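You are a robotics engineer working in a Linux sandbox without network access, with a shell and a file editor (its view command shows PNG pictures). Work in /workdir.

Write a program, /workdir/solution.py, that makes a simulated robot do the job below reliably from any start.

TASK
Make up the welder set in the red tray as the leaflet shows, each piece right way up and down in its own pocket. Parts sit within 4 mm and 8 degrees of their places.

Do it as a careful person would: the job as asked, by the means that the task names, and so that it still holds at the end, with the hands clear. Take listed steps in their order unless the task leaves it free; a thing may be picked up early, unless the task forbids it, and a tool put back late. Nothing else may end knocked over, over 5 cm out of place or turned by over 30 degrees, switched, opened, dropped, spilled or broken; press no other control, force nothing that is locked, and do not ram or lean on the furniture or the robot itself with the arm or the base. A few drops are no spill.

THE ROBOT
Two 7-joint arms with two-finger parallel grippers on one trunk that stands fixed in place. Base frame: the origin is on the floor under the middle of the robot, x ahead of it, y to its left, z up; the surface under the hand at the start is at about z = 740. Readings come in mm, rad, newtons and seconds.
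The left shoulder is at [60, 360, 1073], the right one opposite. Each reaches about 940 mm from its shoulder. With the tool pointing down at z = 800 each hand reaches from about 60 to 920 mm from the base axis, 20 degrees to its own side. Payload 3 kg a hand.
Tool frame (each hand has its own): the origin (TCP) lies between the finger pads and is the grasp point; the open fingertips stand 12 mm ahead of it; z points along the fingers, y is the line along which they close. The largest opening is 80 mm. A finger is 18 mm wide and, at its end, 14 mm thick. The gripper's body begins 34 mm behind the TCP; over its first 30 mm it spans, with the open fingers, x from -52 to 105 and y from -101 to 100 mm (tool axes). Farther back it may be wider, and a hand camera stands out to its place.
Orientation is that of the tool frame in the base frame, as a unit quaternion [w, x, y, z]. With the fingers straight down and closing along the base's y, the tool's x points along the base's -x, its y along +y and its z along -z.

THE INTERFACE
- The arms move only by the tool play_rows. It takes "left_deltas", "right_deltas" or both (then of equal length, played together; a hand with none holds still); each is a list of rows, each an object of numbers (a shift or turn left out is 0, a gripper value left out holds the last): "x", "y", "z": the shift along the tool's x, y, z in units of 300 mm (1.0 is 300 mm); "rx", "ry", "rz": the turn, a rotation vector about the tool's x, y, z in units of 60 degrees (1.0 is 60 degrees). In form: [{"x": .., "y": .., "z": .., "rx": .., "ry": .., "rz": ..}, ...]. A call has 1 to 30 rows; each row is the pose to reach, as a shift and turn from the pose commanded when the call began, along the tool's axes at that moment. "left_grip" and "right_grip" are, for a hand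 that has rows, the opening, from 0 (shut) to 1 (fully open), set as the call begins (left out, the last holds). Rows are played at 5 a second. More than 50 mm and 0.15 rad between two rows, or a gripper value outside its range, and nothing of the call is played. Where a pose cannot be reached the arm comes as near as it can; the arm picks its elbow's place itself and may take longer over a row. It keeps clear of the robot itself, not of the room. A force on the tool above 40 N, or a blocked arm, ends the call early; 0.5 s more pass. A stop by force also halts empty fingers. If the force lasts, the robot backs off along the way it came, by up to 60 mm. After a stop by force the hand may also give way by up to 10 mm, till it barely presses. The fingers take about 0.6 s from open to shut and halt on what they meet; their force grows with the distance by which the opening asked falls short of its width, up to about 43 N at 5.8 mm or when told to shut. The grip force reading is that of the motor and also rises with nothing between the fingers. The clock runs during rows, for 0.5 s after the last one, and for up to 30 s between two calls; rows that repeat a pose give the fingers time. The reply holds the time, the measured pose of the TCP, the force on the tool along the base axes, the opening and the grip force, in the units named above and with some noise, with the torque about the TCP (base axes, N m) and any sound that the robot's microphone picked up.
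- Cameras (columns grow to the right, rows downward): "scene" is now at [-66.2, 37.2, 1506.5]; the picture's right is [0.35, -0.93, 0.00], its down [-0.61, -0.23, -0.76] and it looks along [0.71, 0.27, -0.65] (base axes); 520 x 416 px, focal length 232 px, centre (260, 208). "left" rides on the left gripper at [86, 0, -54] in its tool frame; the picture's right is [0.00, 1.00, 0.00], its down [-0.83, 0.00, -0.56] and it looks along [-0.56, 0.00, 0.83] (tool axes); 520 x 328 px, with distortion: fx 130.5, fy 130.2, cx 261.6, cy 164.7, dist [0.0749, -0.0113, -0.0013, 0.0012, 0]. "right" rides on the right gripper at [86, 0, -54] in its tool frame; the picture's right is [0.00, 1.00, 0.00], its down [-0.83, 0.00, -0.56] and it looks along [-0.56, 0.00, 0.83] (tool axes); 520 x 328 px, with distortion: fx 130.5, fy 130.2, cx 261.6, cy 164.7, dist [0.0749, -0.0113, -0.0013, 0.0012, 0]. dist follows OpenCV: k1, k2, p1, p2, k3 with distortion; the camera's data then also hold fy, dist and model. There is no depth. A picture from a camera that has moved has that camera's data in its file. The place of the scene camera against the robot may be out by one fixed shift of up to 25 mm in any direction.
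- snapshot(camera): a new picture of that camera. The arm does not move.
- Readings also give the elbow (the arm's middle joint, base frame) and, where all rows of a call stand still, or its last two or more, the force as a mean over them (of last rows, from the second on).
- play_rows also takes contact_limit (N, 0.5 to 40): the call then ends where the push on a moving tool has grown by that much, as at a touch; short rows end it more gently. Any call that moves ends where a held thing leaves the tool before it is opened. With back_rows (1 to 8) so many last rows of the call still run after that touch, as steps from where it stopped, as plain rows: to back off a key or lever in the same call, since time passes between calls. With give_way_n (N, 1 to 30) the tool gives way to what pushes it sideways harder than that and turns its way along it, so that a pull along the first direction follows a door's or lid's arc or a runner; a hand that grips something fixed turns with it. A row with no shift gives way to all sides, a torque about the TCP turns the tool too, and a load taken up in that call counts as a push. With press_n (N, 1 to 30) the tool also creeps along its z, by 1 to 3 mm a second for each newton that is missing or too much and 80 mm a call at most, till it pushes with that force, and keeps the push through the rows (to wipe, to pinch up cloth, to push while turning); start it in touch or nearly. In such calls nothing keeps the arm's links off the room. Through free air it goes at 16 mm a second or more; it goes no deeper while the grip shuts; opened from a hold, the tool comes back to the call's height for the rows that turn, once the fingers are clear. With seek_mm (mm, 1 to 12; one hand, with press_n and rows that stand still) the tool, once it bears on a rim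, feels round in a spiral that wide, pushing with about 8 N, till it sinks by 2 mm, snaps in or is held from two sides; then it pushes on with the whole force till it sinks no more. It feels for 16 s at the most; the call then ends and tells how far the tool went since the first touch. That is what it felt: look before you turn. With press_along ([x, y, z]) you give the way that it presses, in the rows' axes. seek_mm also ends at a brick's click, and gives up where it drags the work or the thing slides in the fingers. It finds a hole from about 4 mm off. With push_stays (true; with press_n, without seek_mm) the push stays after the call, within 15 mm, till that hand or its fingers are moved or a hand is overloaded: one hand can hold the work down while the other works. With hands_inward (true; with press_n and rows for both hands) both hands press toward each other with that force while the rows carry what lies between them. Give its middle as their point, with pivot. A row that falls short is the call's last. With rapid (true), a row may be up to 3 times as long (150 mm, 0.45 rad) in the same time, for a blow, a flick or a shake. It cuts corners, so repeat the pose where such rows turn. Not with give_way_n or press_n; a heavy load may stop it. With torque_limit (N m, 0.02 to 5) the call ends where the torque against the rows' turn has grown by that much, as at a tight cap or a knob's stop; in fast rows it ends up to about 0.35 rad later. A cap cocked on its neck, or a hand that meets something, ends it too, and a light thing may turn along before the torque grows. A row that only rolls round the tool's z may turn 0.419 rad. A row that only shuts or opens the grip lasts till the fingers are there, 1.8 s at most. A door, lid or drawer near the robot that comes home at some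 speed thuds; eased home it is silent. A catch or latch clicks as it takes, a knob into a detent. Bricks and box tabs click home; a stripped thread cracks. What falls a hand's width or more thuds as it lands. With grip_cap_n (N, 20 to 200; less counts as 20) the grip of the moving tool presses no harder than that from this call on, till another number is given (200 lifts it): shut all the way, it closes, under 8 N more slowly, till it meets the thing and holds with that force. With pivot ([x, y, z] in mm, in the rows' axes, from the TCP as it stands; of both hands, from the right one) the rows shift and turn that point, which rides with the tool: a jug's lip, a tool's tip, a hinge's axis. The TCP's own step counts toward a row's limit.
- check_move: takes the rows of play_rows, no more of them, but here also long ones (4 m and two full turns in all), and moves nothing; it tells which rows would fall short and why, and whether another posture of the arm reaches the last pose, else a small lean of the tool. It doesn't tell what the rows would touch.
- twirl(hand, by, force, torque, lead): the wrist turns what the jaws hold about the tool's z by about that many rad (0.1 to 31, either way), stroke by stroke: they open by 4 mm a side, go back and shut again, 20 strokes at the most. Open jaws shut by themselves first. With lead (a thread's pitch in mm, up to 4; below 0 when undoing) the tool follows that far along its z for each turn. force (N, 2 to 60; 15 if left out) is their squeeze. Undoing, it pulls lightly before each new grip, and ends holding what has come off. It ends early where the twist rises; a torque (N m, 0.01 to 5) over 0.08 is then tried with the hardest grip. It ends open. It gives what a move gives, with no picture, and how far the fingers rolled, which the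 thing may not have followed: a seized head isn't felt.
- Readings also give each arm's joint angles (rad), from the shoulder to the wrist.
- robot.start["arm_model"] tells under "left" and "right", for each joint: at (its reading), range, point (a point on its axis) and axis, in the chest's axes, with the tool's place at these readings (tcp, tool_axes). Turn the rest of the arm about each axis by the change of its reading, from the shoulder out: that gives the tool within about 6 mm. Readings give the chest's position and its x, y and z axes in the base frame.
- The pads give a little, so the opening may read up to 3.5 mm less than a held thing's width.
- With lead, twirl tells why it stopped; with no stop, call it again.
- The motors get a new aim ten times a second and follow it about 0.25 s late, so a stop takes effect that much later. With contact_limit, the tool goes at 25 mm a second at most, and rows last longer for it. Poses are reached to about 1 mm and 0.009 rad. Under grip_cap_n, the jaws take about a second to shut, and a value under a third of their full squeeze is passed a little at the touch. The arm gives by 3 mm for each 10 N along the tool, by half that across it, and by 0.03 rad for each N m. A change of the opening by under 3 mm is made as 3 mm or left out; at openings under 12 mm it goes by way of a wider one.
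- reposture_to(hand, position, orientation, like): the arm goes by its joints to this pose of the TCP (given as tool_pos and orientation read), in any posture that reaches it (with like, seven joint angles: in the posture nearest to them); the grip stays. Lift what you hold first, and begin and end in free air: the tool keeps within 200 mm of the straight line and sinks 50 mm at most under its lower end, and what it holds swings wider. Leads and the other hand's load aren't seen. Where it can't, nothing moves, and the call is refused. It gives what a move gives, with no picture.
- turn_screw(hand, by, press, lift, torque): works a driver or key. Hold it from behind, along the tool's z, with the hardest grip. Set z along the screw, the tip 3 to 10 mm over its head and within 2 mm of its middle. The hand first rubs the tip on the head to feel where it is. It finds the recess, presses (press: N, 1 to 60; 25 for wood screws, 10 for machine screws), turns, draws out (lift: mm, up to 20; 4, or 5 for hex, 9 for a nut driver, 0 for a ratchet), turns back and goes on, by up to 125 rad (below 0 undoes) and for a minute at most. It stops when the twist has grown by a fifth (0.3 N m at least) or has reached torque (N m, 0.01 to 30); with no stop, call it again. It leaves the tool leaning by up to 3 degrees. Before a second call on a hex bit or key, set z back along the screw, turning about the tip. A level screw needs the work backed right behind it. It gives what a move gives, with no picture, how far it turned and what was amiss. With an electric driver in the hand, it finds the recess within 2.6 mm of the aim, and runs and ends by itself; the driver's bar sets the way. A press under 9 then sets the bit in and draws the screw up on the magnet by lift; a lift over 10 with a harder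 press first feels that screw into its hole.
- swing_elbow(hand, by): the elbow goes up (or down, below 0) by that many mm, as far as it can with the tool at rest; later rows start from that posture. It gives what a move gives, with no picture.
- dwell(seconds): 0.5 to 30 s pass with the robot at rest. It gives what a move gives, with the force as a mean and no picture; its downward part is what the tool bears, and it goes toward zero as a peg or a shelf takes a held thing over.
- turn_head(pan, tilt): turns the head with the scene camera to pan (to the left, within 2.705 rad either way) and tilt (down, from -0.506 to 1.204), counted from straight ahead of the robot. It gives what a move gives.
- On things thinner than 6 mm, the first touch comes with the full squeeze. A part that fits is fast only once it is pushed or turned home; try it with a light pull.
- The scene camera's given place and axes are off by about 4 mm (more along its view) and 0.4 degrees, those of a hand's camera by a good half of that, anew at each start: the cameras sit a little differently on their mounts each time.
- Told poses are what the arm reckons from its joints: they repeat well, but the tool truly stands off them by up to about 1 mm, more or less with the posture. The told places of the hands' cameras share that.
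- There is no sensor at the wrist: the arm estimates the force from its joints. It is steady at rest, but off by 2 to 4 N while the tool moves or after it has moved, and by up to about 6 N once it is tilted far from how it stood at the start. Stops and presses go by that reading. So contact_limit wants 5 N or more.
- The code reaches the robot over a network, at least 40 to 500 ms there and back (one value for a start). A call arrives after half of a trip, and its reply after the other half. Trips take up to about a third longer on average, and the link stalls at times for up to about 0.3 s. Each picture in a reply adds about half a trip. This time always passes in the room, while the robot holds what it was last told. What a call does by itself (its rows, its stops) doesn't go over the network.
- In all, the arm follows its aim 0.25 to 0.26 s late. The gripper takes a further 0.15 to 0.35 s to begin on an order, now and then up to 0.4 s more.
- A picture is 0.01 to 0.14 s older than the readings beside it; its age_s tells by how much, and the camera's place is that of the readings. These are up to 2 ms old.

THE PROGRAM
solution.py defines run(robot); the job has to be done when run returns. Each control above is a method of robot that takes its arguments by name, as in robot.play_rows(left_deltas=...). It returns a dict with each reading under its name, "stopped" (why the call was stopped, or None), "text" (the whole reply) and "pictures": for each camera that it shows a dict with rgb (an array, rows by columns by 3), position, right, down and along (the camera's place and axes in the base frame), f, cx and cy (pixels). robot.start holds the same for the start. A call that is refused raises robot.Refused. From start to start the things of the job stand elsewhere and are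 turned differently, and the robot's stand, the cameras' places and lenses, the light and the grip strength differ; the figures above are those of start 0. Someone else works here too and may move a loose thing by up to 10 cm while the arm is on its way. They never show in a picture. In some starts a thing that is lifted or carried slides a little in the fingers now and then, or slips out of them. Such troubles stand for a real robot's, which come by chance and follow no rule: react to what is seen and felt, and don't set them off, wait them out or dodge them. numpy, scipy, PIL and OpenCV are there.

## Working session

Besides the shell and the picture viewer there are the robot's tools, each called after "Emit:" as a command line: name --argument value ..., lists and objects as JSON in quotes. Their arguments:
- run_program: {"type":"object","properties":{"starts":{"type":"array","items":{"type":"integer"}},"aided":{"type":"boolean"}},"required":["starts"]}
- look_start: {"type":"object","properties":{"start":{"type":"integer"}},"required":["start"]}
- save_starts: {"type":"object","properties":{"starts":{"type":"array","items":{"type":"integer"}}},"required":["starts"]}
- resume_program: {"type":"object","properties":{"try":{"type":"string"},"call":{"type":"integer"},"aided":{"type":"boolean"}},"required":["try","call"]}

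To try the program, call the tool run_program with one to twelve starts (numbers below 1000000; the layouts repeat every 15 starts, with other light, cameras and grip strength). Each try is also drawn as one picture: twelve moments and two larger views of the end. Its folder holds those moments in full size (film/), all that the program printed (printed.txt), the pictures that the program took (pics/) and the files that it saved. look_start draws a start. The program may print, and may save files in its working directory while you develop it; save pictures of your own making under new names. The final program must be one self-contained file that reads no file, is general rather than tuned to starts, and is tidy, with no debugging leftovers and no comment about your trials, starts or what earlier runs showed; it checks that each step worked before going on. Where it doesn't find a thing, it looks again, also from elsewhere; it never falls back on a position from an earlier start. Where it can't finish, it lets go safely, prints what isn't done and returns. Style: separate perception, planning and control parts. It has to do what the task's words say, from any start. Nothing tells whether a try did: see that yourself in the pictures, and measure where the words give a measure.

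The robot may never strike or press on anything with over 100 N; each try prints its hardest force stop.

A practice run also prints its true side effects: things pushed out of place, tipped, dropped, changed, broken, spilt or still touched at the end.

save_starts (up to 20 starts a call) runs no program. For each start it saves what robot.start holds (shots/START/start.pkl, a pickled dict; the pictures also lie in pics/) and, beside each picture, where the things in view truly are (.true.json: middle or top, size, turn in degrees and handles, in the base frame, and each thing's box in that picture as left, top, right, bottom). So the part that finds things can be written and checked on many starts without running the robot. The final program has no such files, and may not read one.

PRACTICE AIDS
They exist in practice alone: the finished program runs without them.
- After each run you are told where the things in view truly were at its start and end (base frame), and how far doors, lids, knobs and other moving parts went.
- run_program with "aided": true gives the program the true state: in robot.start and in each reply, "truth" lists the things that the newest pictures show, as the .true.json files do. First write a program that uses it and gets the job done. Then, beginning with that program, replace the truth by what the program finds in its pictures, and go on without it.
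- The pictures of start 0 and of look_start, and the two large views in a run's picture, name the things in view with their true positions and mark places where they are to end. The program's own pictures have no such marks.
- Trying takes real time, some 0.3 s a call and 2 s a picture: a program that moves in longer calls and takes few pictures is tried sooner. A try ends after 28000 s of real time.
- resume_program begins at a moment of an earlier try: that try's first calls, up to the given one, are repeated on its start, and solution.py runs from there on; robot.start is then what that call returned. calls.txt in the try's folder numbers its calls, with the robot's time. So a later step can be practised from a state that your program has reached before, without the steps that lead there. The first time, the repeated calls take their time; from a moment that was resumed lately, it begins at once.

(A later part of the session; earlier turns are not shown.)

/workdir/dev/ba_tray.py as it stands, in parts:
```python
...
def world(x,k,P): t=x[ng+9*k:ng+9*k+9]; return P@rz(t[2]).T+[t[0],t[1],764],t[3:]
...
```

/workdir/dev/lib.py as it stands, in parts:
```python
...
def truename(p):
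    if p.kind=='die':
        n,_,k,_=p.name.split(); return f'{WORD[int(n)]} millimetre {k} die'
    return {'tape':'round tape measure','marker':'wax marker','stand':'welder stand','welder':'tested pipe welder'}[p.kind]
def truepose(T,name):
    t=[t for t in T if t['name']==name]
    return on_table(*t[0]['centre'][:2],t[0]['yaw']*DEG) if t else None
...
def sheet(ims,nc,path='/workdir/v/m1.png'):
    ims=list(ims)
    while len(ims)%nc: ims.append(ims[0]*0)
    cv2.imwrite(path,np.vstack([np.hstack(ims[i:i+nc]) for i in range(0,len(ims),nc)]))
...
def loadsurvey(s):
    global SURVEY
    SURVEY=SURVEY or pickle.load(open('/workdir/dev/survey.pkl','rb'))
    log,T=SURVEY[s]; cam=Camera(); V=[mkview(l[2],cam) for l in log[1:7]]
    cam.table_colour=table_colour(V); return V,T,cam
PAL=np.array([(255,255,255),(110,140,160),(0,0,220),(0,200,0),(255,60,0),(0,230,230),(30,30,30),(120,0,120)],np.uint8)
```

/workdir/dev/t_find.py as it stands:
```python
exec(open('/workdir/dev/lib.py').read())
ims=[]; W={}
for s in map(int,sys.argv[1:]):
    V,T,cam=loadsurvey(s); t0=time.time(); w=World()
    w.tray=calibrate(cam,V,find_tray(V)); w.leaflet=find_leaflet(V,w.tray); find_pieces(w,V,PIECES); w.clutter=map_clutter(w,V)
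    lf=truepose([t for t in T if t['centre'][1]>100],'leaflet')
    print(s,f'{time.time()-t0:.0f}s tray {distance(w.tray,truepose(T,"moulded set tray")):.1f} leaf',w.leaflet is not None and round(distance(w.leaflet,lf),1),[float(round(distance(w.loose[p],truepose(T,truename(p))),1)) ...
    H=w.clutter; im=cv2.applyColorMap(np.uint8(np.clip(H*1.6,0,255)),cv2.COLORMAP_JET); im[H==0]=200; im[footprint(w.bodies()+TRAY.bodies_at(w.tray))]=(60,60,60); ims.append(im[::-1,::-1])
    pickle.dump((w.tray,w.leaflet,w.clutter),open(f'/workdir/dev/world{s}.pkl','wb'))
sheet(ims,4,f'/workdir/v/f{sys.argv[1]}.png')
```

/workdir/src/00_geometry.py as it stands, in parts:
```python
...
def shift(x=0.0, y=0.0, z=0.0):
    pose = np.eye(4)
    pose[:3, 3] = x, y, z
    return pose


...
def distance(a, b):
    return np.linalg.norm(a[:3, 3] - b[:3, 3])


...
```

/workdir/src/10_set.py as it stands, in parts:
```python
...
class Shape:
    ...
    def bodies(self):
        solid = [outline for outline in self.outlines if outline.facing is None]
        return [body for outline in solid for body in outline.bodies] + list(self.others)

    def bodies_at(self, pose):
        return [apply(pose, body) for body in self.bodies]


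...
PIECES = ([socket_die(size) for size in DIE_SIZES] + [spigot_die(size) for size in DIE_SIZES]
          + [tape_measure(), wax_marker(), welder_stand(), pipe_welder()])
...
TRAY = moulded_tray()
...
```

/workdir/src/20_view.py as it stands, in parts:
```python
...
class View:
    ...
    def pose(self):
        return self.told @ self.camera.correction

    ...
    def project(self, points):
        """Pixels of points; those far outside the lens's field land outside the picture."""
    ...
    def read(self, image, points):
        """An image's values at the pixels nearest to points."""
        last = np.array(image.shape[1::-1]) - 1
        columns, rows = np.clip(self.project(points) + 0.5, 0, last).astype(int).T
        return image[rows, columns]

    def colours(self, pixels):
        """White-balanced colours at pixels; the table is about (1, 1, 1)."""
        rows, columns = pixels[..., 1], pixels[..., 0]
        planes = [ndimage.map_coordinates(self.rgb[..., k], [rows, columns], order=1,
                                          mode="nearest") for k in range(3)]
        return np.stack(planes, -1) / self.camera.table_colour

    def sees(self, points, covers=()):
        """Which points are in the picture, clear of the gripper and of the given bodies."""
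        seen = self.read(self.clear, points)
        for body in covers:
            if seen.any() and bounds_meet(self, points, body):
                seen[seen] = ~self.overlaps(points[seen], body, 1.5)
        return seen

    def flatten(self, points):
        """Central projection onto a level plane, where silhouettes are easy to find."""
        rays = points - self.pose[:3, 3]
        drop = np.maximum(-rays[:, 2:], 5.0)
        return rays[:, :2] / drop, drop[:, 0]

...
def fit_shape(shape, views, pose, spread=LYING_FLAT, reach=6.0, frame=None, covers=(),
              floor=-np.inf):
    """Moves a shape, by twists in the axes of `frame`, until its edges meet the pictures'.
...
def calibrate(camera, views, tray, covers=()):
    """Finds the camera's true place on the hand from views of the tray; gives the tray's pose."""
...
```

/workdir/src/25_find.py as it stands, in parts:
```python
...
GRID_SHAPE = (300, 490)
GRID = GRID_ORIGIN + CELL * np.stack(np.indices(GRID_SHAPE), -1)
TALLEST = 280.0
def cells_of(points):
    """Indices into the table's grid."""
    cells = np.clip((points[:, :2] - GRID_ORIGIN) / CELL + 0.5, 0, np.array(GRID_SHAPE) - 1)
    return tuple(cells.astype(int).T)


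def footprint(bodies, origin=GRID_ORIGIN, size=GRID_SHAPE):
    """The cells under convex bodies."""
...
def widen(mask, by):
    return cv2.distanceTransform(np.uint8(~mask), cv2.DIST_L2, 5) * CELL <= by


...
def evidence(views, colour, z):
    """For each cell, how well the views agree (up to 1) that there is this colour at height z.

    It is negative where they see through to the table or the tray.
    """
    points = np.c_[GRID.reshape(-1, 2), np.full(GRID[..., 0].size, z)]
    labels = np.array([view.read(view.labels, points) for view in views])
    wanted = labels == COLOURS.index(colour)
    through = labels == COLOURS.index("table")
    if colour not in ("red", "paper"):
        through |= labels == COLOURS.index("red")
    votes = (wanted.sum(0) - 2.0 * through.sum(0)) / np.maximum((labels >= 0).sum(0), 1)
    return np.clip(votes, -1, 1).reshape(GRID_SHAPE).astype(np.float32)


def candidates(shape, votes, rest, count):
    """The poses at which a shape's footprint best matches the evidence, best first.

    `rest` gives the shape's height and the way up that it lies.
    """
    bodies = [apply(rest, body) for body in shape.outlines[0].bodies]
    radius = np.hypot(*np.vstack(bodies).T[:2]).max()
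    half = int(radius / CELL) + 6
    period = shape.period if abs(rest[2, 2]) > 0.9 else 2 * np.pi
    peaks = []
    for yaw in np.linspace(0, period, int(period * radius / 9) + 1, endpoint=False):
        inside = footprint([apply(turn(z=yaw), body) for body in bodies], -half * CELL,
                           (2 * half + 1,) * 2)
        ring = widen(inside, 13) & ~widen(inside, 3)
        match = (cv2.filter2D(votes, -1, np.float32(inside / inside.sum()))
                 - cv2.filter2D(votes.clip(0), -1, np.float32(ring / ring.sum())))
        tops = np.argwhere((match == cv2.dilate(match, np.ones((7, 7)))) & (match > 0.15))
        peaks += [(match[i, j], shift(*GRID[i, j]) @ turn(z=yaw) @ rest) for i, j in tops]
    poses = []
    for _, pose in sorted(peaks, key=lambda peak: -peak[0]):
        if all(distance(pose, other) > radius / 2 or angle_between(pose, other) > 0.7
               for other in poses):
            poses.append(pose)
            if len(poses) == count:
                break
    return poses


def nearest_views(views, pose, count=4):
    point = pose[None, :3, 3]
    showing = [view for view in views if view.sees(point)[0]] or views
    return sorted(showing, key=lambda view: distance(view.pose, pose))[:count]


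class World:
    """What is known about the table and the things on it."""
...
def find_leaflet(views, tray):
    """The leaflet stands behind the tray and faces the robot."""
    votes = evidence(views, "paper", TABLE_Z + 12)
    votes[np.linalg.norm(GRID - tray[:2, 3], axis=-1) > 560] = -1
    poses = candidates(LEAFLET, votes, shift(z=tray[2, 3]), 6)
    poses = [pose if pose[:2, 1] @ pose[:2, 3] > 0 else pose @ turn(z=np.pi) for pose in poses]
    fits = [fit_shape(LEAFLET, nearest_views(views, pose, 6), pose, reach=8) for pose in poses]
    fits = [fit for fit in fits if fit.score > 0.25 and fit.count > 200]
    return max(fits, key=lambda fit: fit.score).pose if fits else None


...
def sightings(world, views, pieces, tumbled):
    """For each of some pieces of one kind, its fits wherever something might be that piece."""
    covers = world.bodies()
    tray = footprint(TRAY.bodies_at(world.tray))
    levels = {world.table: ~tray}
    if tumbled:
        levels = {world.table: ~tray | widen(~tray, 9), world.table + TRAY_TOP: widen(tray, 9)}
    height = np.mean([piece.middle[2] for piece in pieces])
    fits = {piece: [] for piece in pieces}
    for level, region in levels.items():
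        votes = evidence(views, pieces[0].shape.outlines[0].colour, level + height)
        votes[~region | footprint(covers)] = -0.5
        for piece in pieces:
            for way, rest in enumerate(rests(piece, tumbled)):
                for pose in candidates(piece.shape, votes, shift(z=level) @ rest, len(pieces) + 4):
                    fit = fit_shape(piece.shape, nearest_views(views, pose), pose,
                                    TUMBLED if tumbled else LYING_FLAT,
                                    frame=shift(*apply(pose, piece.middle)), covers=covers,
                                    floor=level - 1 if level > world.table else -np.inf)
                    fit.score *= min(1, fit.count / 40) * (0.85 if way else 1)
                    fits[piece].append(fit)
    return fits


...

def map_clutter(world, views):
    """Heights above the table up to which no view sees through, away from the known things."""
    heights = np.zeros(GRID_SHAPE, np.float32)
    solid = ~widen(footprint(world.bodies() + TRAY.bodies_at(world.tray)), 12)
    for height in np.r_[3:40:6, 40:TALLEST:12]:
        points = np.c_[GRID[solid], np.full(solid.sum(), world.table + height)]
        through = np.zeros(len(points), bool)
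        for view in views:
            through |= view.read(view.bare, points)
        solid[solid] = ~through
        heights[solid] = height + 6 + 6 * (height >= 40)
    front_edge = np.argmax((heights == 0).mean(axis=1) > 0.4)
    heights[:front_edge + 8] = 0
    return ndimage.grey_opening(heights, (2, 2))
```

View /workdir/v/m1.png

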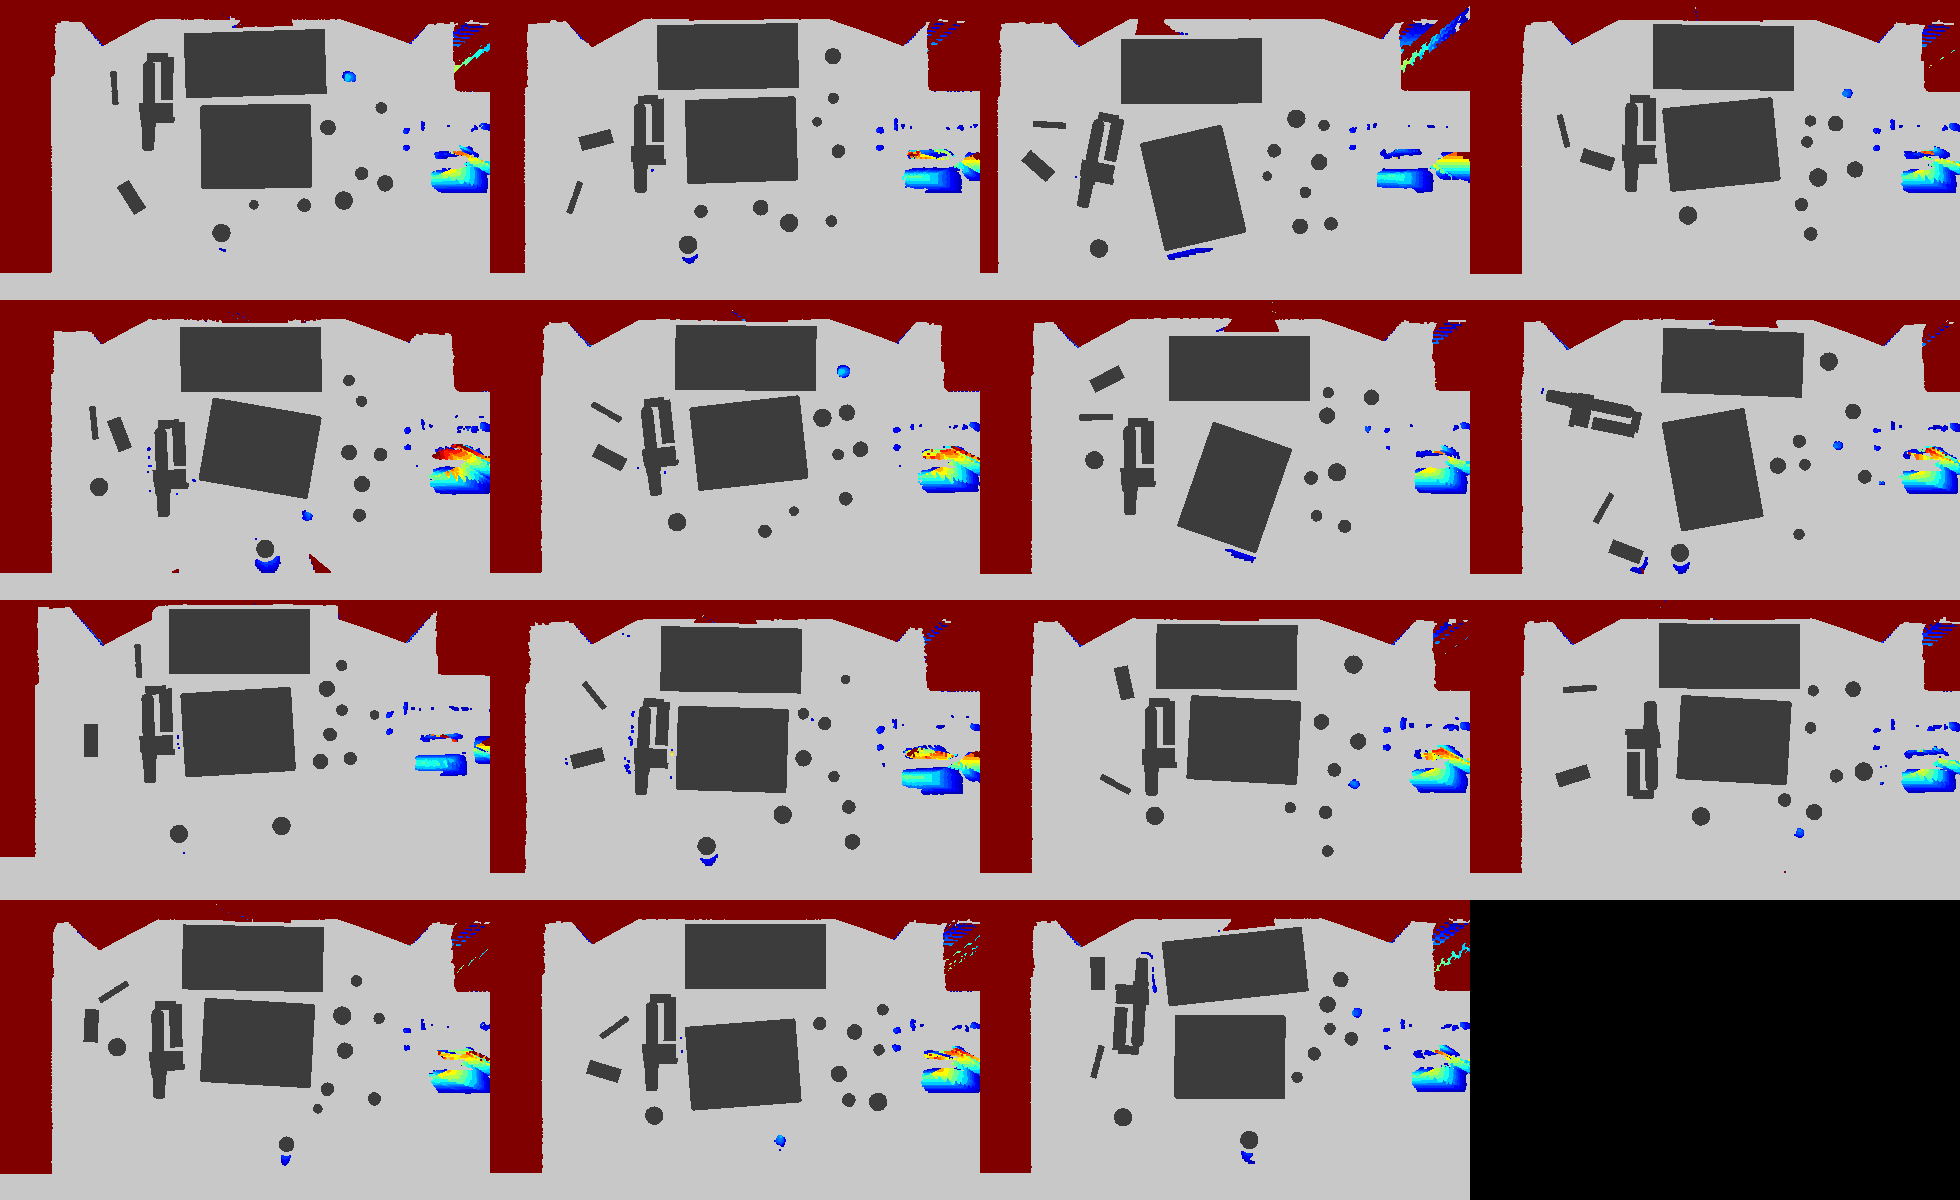

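```bash
cd /workdir; cat > dev/t_lab.py <<'EOF'
exec(open('/workdir/dev/lib.py').read())
ims=[]
for s in map(int,sys.argv[1:]):
    V,T,cam=loadsurvey(s); tray=calibrate(cam,V,truepose(T,'moulded set tray'))
    sp=[t for t in T if t['name']=='ceramic spacer'][0]['centre']
    for k in (2,3):
        v=V[k]; c=v.project(np.array([[sp[0]+50,sp[1]+30,750.]]))[0]
        a=cv2.getRectSubPix(v.raw[...,::-1].copy(),(110,80),tuple(map(float,c.round())))
        L=PAL[v.labels].copy(); L[(v.labels==1)&~v.bare]=(80,100,120); b=cv2.getRectSubPix(L,(110,80),tuple(map(float,c.round())))
        ims+=[cv2.resize(x,None,fx=4,fy=4,interpolation=cv2.INTER_NEAREST) for x in (a,b)]
        print(s,k,v.colours(v.project(np.array([[sp[0],sp[1],752.],[sp[0]+52,sp[1],752.]]))))
sheet(ims,4)
EOF
python3 dev/t_lab.py 0 4 10 11
```

```text
0 2 [[1.5  1.73 2.04]
 [1.41 1.62 1.91]]
0 3 [[0.98 1.11 1.26]
 [1.09 1.23 1.41]]
4 2 [[1.22 1.46 1.76]
 [1.05 1.15 1.22]]
4 3 [[1.24 1.47 1.79]
 [1.16 1.31 1.44]]
10 2 [[1.17 1.38 1.67]
 [1.11 1.29 1.52]]
10 3 [[1.13 1.31 1.55]
 [1.27 1.5  1.83]]
11 2 [[1.26 1.47 1.77]
 [1.11 1.2  1.25]]
11 3 [[1.26 1.47 1.77]
 [1.28 1.4  1.5 ]]
```

View /workdir/v/m1.png

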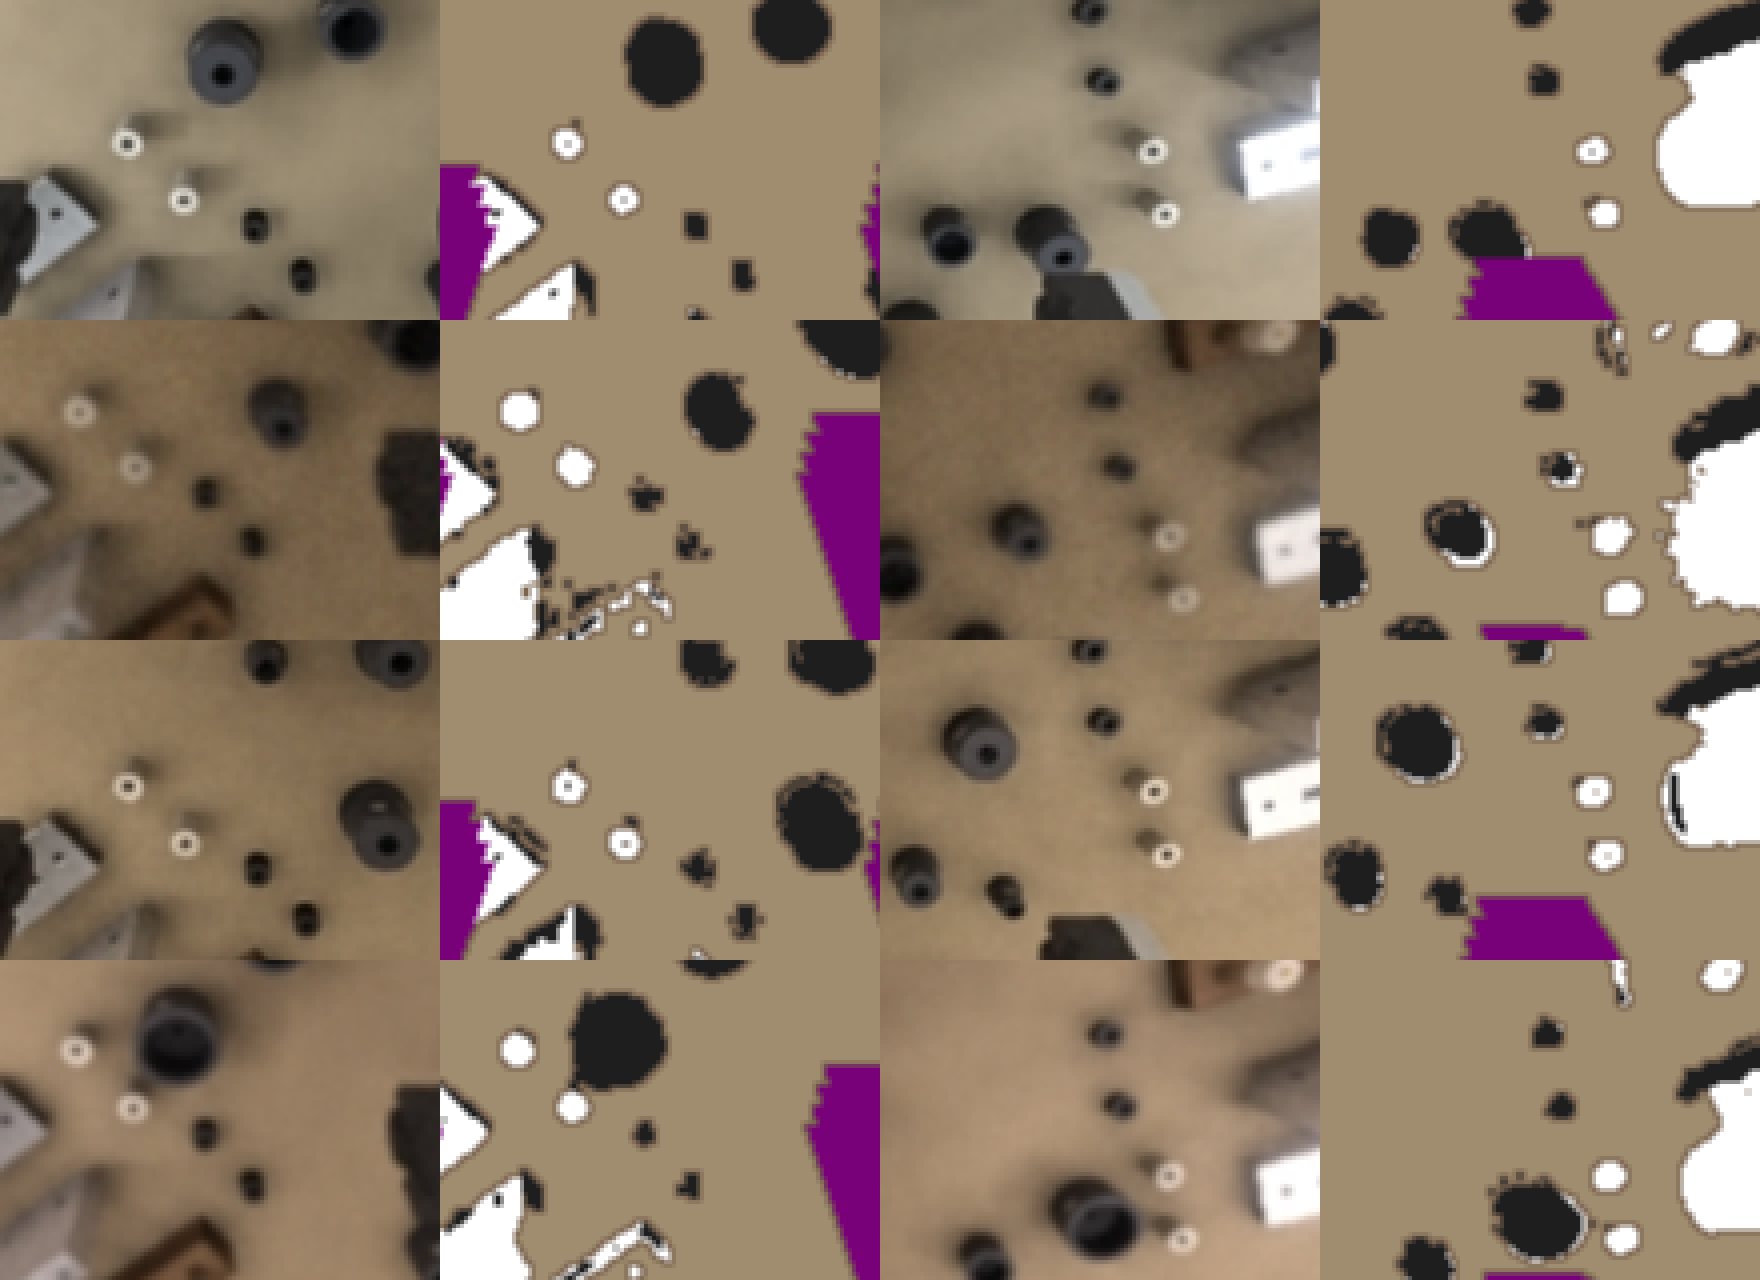

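```bash
cd /workdir; cat > dev/t_sp.py <<'EOF'
exec(open('/workdir/dev/lib.py').read())
for s,i in ((0,5),(3,4),(4,4),(5,5),(6,4),(7,4),(10,4),(13,4)):
    V,T,cam=loadsurvey(s); w=World(); w.tray,w.leaflet,_=pickle.load(open(f'/workdir/dev/world{s}.pkl','rb')); w.tray=calibrate(cam,V,w.tray)
    for p in PIECES[8:]: w.loose[p]=truepose(T,truename(p))
    p=PIECES[i]; tp=truepose(T,truename(p)); cov=w.bodies()
    E=evidence(V,'dark',756); E[footprint(cov+TRAY.bodies_at(w.tray))]=-.5
    C=candidates(p.shape,E,shift(z=740),40); d=[distance(c,tp) for c in C]
    f=fit_shape(p.shape,nearest_views(V,tp),tp,covers=cov)
    print(s,len(C),np.argmin(d),round(min(d),1),'from truth',round(f.score,2),f.count)
    i,j=[a[0] for a in cells_of(tp[None,:3,3])]; print(E[i,j-7:j+8])
EOF
python3 dev/t_sp.py
```

```text
0 40 3 135.1 from truth 0.79 58
[-0.33 -1.    0.    0.67  0.67  0.67  0.67  0.67  0.67  0.67  0.75  0.75  0.   -0.75 -1.  ]
3 40 13 2.8 from truth 0.74 94
[-0.5  -0.5  -0.5   0.25  1.    1.    1.    1.    1.    1.    1.    1.    1.    0.25 -0.5 ]
4 40 13 2.0 from truth 0.59 77
[-1.    0.    0.    0.67  1.    1.    1.    1.    0.    1.    0.    0.   -1.   -1.   -1.  ]
5 40 21 2.8 from truth 0.68 59
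[-0.33 -0.33 -0.33  0.67  0.    0.    0.67  0.67  0.67  0.67  0.67  0.67  0.67  0.67 -0.33]
6 40 15 1.0 from truth 0.62 97
[-0.2 -0.2 -0.2  1.   1.   1.   1.   1.   1.   1.   1.   0.4 -0.2 -0.2 -1. ]
7 40 19 3.2 from truth 0.67 97
[-0.8 -0.2 -0.2  0.2  1.   1.   1.   1.   1.   1.   1.   1.  -0.2 -0.2 -0.2]
10 40 12 3.2 from truth 0.73 99
[-1.   -0.5  -0.5   0.25  1.    1.    1.    1.    1.    1.   -0.5  -0.5  -0.5  -0.5  -0.5 ]
13 40 13 1.4 from truth 0.82 71
[-1. -1. -1.  1.  1.  1.  1.  1.  1. -1.  0.  0. -1. -1. -1.]
```

```bash
cd /workdir; python3 - <<'EOF'
s=open('src/25_find.py').read()
s=s.replace("""        tops = np.argwhere((match == cv2.dilate""","""        match = cv2.GaussianBlur(match, (0, 0), 1.0)
        tops = np.argwhere((match == cv2.dilate""")
s=s.replace("distance(pose, other) > radius / 2 or","distance(pose, other) > max(radius / 2, 24) or")
s=s.replace("shift(z=level) @ rest, len(pieces) + 4)","shift(z=level) @ rest, 2 * len(pieces) + 3)")
i=s.index('def map_clutter')
s=s[:i]+'''def map_clutter(world, views):
    """Heights above the table at which no view sees through, away from the known things."""
    heights = np.zeros(GRID_SHAPE, np.float32)
    unknown = ~widen(footprint(world.bodies() + TRAY.bodies_at(world.tray)), 12)
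    standing = unknown.copy()
    for height in np.r_[3:40:4, 40:TALLEST:12]:
        cells = unknown if height < 70 else standing.copy()
        points = np.c_[GRID[cells], np.full(cells.sum(), world.table + height)]
        solid = ~np.any([view.read(view.bare, points) for view in views], axis=0)
        witnesses = np.sum([view.sees(points[solid]) for view in views], axis=0)
        standing[cells] &= solid
        solid[solid] = standing[cells][solid] | (witnesses >= 3)
        heights[cells] = np.where(solid, height + (4 if height < 40 else 12), heights[cells])
    front_edge = np.argmax((heights == 0).mean(axis=1) > 0.4)
    heights[:front_edge + 8] = 0
    return ndimage.grey_opening(heights, (2, 2))
'''
open('src/25_find.py','w').write(s)
EOF
export OMP_NUM_THREADS=1; (python3 dev/t_find.py 0 1 2 3 4 5 6 7 > /tmp/a.txt 2>&1 &  python3 dev/t_find.py 8 9 10 11 12 13 14 > /tmp/b.txt 2>&1; wait); cat /tmp/a.txt /tmp/b.txt; python3 -c "
import cv2,numpy as np
cv2.imwrite('/workdir/v/m1.png',np.vstack([cv2.imread('/workdir/v/f0.png'),cv2.imread('/workdir/v/f8.png')]))"
```

```text
0 19s tray 1.6 leaf 1.4 [1.5, 1.0, 0.8, 1.0, 1.1, None, 1.1, 1.1, 1.2, 1.3, 0.9, 1.7]
1 17s tray 1.0 leaf 1.6 [0.6, 0.6, 0.6, 0.5, 1.2, 0.6, 1.1, 0.6, 1.1, 1.4, 1.4, 1.3]
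2 24s tray 1.0 leaf 0.8 [0.4, 0.6, 1.0, 1.4, 0.7, 0.6, 0.7, 0.9, 1.0, 2.0, 0.9, 1.1]
3 22s tray 1.3 leaf 1.4 [1.3, 0.9, 1.5, 0.9, 1.6, 1.5, 1.0, 1.0, 1.3, 1.5, 0.9, 1.1]
4 17s tray 0.9 leaf 0.7 [2.0, 0.8, 1.2, 3.7, 0.3, 2.2, 0.4, 0.3, 0.4, 0.3, 0.6, 0.5]
5 18s tray 0.6 leaf 0.9 [0.7, 0.8, 0.9, 0.7, 0.3, None, 0.3, 0.6, 0.6, 1.8, 1.2, 0.4]
6 20s tray 1.1 leaf 0.5 [0.5, 1.2, 1.5, 1.4, 1.4, 2.7, 1.0, 0.9, 2.0, 0.9, 1.7, 1.5]
7 21s tray 1.1 leaf 0.6 [0.9, 0.6, 1.2, 1.5, None, 1.5, 0.9, 0.6, 2.0, 1.2, 0.7, 1.7]
8 22s tray 2.0 leaf 1.0 [2.1, 1.1, 1.4, 1.5, 1.4, 1.5, 1.3, 1.9, 2.0, 0.8, 2.3, 1.7]
9 25s tray 0.4 leaf 0.9 [0.4, 1.3, 0.8, 0.9, 1.9, 0.7, 0.4, 0.4, 1.3, 1.2, 0.9, 1.1]
10 19s tray 1.3 leaf 2.4 [1.4, 1.4, 1.9, 1.8, None, 1.2, 1.9, 2.3, 1.1, 1.3, 1.3, 1.5]
11 22s tray 1.3 leaf 1.1 [1.4, 1.2, 1.2, 1.0, 1.2, 1.2, 0.9, 1.7, 1.4, 1.1, 1.5, 1.1]
12 21s tray 0.8 leaf 0.6 [1.0, 1.1, 0.7, 0.5, 1.4, 1.2, 0.6, 1.0, 1.1, 1.3, 1.6, 1.2]
13 20s tray 1.3 leaf 0.6 [1.8, 1.1, 1.4, 1.7, 1.6, 1.9, 1.0, 1.1, 1.4, 3.0, 1.5, 1.4]
14 19s tray 0.9 leaf 0.8 [1.9, 1.9, 1.0, 0.8, 0.7, 1.3, 1.2, 1.1, 0.5, 1.0, 1.4, 0.4]
```

View /workdir/v/m1.png

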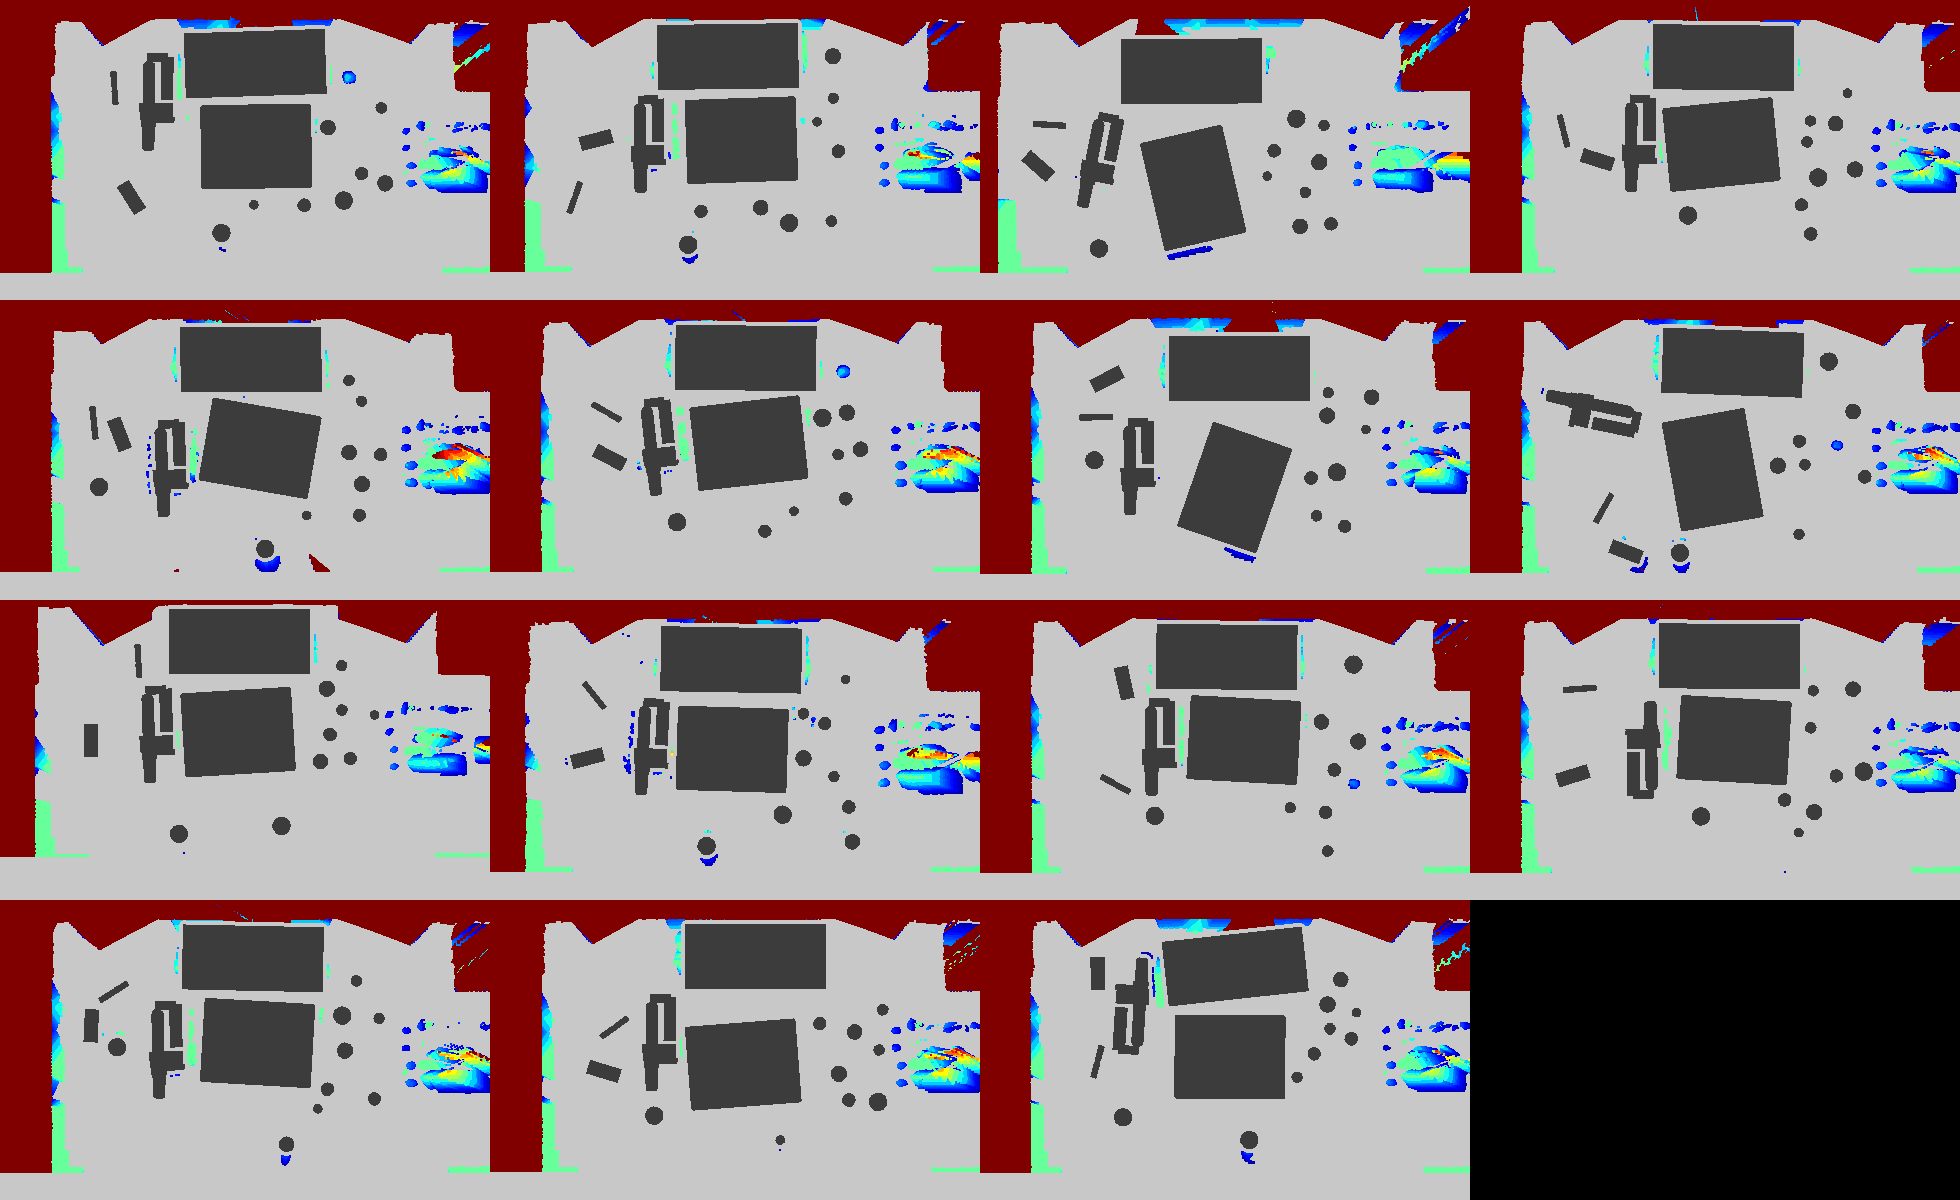

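```bash
cd /workdir; python3 - <<'EOF'
s=open('src/25_find.py').read()
i=s.index('def map_clutter')
s=s[:i]+'''def shadow(view, points, z):
    """Where the lines of sight through points meet the level z."""
    eye = view.pose[:3, 3]
    return eye[:2] + view.flatten(points)[0] * (eye[2] - z)


def map_clutter(world, views):
    """Heights above the table at which no view sees through, away from the known things.

    Such a place counts if it is joined to the table or hides bare table from two views.
    """
    def solid(cells, height):
        points = np.c_[GRID[cells], np.full(cells.sum(), world.table + height)]
        found = cells.copy()
        found[cells] = ~np.any([view.read(view.bare, points) for view in views], axis=0)
        return found

    known = world.bodies() + TRAY.bodies_at(world.tray)
    unknown = ~widen(footprint(known), 12)
    standing = solid(unknown, 3)
    in_sight = [~widen(footprint([shadow(view, body, world.table) for body in known]) | standing, 9)
                for view in views]
    heights = np.zeros(GRID_SHAPE, np.float32)
    for height in np.r_[3:40:4, 40:TALLEST:12]:
        cells = solid(unknown if height < 70 else standing, height)
        standing &= cells
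        points = np.c_[GRID[cells], np.full(cells.sum(), world.table + height)]
        witnesses = np.sum([view.sees(points) & bare[cells_of(shadow(view, points, world.table))]
                            for view, bare in zip(views, in_sight)], axis=0)
        cells[cells] = witnesses >= 2
        heights[cells | standing] = height + (4 if height < 40 else 12)
    front_edge = np.argmax((heights == 0).mean(axis=1) > 0.4)
    heights[:front_edge + 8] = 0
    return ndimage.grey_opening(heights, (2, 2))
'''
open('src/25_find.py','w').write(s)
EOF
cat > dev/t_sp.py <<'EOF'
exec(open('/workdir/dev/lib.py').read())
for s,i in ((0,5),(5,5),(7,4),(10,4)):
    V,T,cam=loadsurvey(s); w=World(); w.tray,w.leaflet,_=pickle.load(open(f'/workdir/dev/world{s}.pkl','rb')); w.tray=calibrate(cam,V,w.tray)
    for p in PIECES[8:]: w.loose[p]=truepose(T,truename(p))
    p=PIECES[i]; tp=truepose(T,truename(p)); cov=w.bodies()
    E=evidence(V,'dark',756); E[footprint(cov+TRAY.bodies_at(w.tray))]=-.5
    C=candidates(p.shape,E,shift(z=740),40); d=[distance(c,tp) for c in C]
    f=fit_shape(p.shape,nearest_views(V,tp),tp,covers=cov)
    print(s,len(C),np.argmin(d),round(min(d),1),'from truth',round(f.score,2),f.count)
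    print([tuple(c[:2,3].astype(int).tolist()) for c in C[:24]])
    i,j=[a[0] for a in cells_of(tp[None,:3,3])]; print(E[i-8:i+9:2,j-8:j+9:2])
EOF
python3 dev/t_sp.py
```

```text
0 40 3 135.1 from truth 0.79 58
[(432, 225), (528, 51), (498, -15), (723, -6), (666, 153), (966, 960), (441, 99), (984, -225), (195, 63), (984, -267), (804, -234), (840, 969), (981, -198), (975, -159), (996, 630), (201, 474), (198, 195), (984, -297), (204, 108), (933, -258), (150, 180), (192, -330), (873, -243), (201, 609)]
[[-1.   -1.   -1.   -1.   -1.   -1.   -1.   -1.   -1.  ]
 [-1.   -1.   -1.   -1.   -1.   -0.5  -1.   -1.   -1.  ]
 [-1.   -1.   -1.   -0.33  0.    0.75  0.25 -1.   -1.  ]
 [-1.   -0.33  0.67  0.    0.    0.75  0.25 -1.   -1.  ]
 [-0.33 -1.    0.67  0.67  0.67  0.67  0.75 -0.75 -1.  ]
 [-1.   -0.33  0.67  0.67  0.67  0.67  0.75 -0.75 -1.  ]
 [-1.   -1.   -1.    0.    0.    0.   -0.5  -1.   -1.  ]
 [-1.   -1.   -1.   -1.   -1.   -1.   -0.75 -1.   -1.  ]
 [-1.   -1.   -1.   -1.   -1.   -1.   -0.67 -1.   -1.  ]]
5 40 4 122.7 from truth 0.68 59
[(351, 315), (453, 72), (585, 93), (600, 24), (711, 63), (960, 966), (696, 156), (969, -198), (804, -231), (996, 627), (192, 51), (690, 129), (150, 162), (198, 474), (969, -324), (195, 180), (939, -273), (417, 225), (882, -258), (195, -279), (165, 477), (864, -294), (195, -318), (1047, 522)]
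[[-1.   -1.   -1.   -1.   -1.   -1.   -1.   -1.   -1.  ]
 [-1.   -1.   -1.   -1.   -1.    0.67 -0.33 -1.   -0.33]
 [-1.   -1.   -1.   -1.    0.67  0.67  0.67 -1.   -0.33]
 [-1.   -0.67  0.67  0.67  0.67  0.    0.67  0.67 -0.33]
 [-0.67 -0.33  0.67  0.    0.67  0.67  0.67  0.67 -0.33]
 [-0.33 -1.    0.67  0.    0.    0.    0.   -1.   -1.  ]
 [-1.   -0.33 -0.33  0.67  0.67  0.67 -0.33 -0.33 -0.33]
 [-1.   -1.   -1.   -1.   -1.   -1.   -1.   -1.   -0.67]
 [-1.   -1.   -1.   -1.   -1.   -1.   -1.   -0.67 -0.67]]
7 40 20 3.2 from truth 0.67 97
[(519, -45), (552, 135), (345, 153), (624, 150), (711, 0), (975, -174), (978, -285), (195, 51), (873, 51), (549, 225), (996, 651), (978, -234), (201, 474), (801, -231), (201, 186), (861, -246), (150, 165), (195, -315), (999, 585), (1023, 627), (612, 39), (975, -330), (936, -267), (327, 987)]
[[-1.  -1.  -1.  -1.  -1.  -1.  -1.  -1.  -1. ]
 [-1.  -1.  -1.  -1.  -1.  -1.  -1.  -1.  -1. ]
 [-1.  -1.  -1.  -0.8 -0.2 -0.2 -1.  -1.  -1. ]
 [-1.  -1.  -0.2  1.   0.4  0.4  0.4 -0.2 -1. ]
 [-1.  -0.2 -0.2  1.   1.   1.   1.  -0.2 -1. ]
 [-1.  -0.8 -0.2  1.   1.   0.4  0.4 -0.2 -1. ]
 [-1.  -1.  -1.  -0.8 -0.8 -0.2 -1.  -1.  -1. ]
 [-1.  -1.  -1.  -1.  -0.8 -1.  -1.  -1.  -1. ]
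 [-1.  -1.  -1.  -1.  -1.  -1.  -1.  -1.  -1. ]]
10 40 17 3.6 from truth 0.73 99
[(426, 207), (537, 75), (408, 99), (291, 96), (975, -213), (624, -3), (804, -234), (684, 105), (198, 63), (957, 969), (210, 114), (207, 471), (201, 195), (843, 27), (999, 657), (873, 24), (855, 3), (498, 15), (150, 177), (213, 258), (939, -279), (996, 573), (906, -270), (978, -330)]
[[-1.   -1.   -1.   -1.   -1.   -1.   -1.   -1.   -1.  ]
 [-1.   -1.   -1.   -1.   -1.   -1.   -1.   -1.   -1.  ]
 [-1.   -1.   -0.5  -0.5  -1.   -1.   -0.5  -1.   -1.  ]
 [-1.   -0.75  0.25  1.    1.   -0.5  -0.75 -1.   -1.  ]
 [-1.   -0.5   0.25  1.    1.    1.   -0.5  -0.5  -1.  ]
 [-1.   -1.    0.75  1.    1.    1.   -0.5  -0.5  -1.  ]
 [-1.   -1.   -1.   -0.75  0.25  1.   -1.   -1.   -1.  ]
 [-1.   -1.   -1.   -1.   -0.75 -1.   -1.   -1.   -1.  ]
 [-1.   -1.   -1.   -1.   -1.   -1.   -1.   -1.   -1.  ]]
```

```bash
cd /workdir; python3 - <<'EOF'
s=open('src/25_find.py').read()
s=s.replace("""    votes = (wanted.sum(0) - 2.0 * through.sum(0)) / np.maximum((labels >= 0).sum(0), 1)
    return np.clip(votes, -1, 1).reshape(GRID_SHAPE).astype(np.float32)
""","""    votes = (wanted.sum(0) - 1.5 * through.sum(0)) / np.maximum((labels >= 0).sum(0), 1)
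    return np.clip(votes, -0.5, 1).reshape(GRID_SHAPE).astype(np.float32)
""")
s=s.replace("""        votes[~region | footprint(covers)] = -0.5
""","""        surrounded = ~widen(~widen(votes < -0.4, 75), 72)
        votes[~region | ~surrounded | footprint(covers)] = -0.5
""")
s=s.replace("& (match > 0.15))","& (match > 0.1))")
s=s.replace("axis=-1) > 560] = -1","axis=-1) > 560] = -0.5")
open('src/25_find.py','w').write(s)
EOF
export OMP_NUM_THREADS=1; (python3 dev/t_find.py 0 1 2 3 4 5 6 7 > /tmp/a.txt 2>&1 &  python3 dev/t_find.py 8 9 10 11 12 13 14 > /tmp/b.txt 2>&1; wait); cat /tmp/a.txt /tmp/b.txt; python3 -c "
import cv2,numpy as np
cv2.imwrite('/workdir/v/m1.png',cv2.resize(np.vstack([cv2.imread('/workdir/v/f0.png'),cv2.imread('/workdir/v/f8.png')]),None,fx=.8,fy=.8,interpolation=cv2.INTER_AREA))"
```

```text
0 19s tray 1.6 leaf 1.4 [1.5, 1.0, 0.8, 1.0, 1.1, 1.5, 1.1, 1.1, 1.2, 1.3, 0.9, 1.7]
1 19s tray 1.0 leaf 1.6 [0.6, 0.6, 0.6, 0.5, 1.2, 0.6, 1.1, 0.6, 1.1, 1.4, 1.4, 1.3]
2 17s tray 1.0 leaf 0.8 [0.4, 0.6, 1.0, 1.4, 0.7, 0.6, 0.7, 0.9, 1.0, 2.0, 0.9, 1.1]
3 20s tray 1.3 leaf 1.4 [1.3, 0.9, 1.5, 0.9, 1.6, 1.5, 1.0, 1.0, 1.3, 1.5, 0.9, 1.1]
4 20s tray 0.9 leaf 0.7 [2.0, 0.8, 1.2, 3.7, 0.3, 2.2, 0.4, 0.4, 0.4, 0.3, 0.6, 0.5]
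5 20s tray 0.6 leaf 0.9 [0.7, 0.8, 0.9, 0.7, 0.3, 0.9, 0.3, 0.6, 0.6, 1.8, 1.2, 0.4]
6 17s tray 1.1 leaf 0.5 [0.5, 1.2, 1.5, 1.4, 1.4, 2.7, 1.1, 0.9, 2.0, 0.9, 1.7, 1.5]
7 19s tray 1.1 leaf 0.6 [0.9, 0.6, 1.2, 1.5, 1.0, 1.5, 0.9, 0.6, 2.0, 1.2, 0.7, 1.7]
8 22s tray 2.0 leaf 1.0 [2.1, 1.1, 1.4, 1.5, 1.4, 1.5, 1.3, 1.9, 2.0, 0.8, 2.3, 1.7]
9 19s tray 0.4 leaf 0.9 [0.4, 1.3, 0.8, 0.9, 1.9, 0.7, 0.4, 0.4, 1.3, 1.2, 0.9, 1.1]
10 21s tray 1.3 leaf 2.4 [1.4, 1.4, 1.9, 1.8, 2.1, 1.2, 1.9, 2.3, 1.1, 1.3, 1.3, 1.5]
11 22s tray 1.3 leaf 1.1 [1.4, 1.2, 1.2, 1.0, 1.2, 1.2, 0.9, 1.7, 1.4, 1.1, 1.5, 1.1]
12 23s tray 0.8 leaf 0.6 [1.0, 1.1, 0.7, 0.5, 1.4, 1.2, 0.6, 1.0, 1.1, 1.3, 1.6, 1.2]
13 18s tray 1.3 leaf 0.6 [1.8, 1.1, 1.4, 1.7, 1.6, 1.9, 1.0, 1.1, 1.4, 3.0, 1.5, 1.4]
14 18s tray 0.9 leaf 0.8 [1.9, 1.9, 1.0, 0.8, 0.7, 1.3, 1.2, 1.1, 0.5, 1.0, 1.4, 0.4]
```

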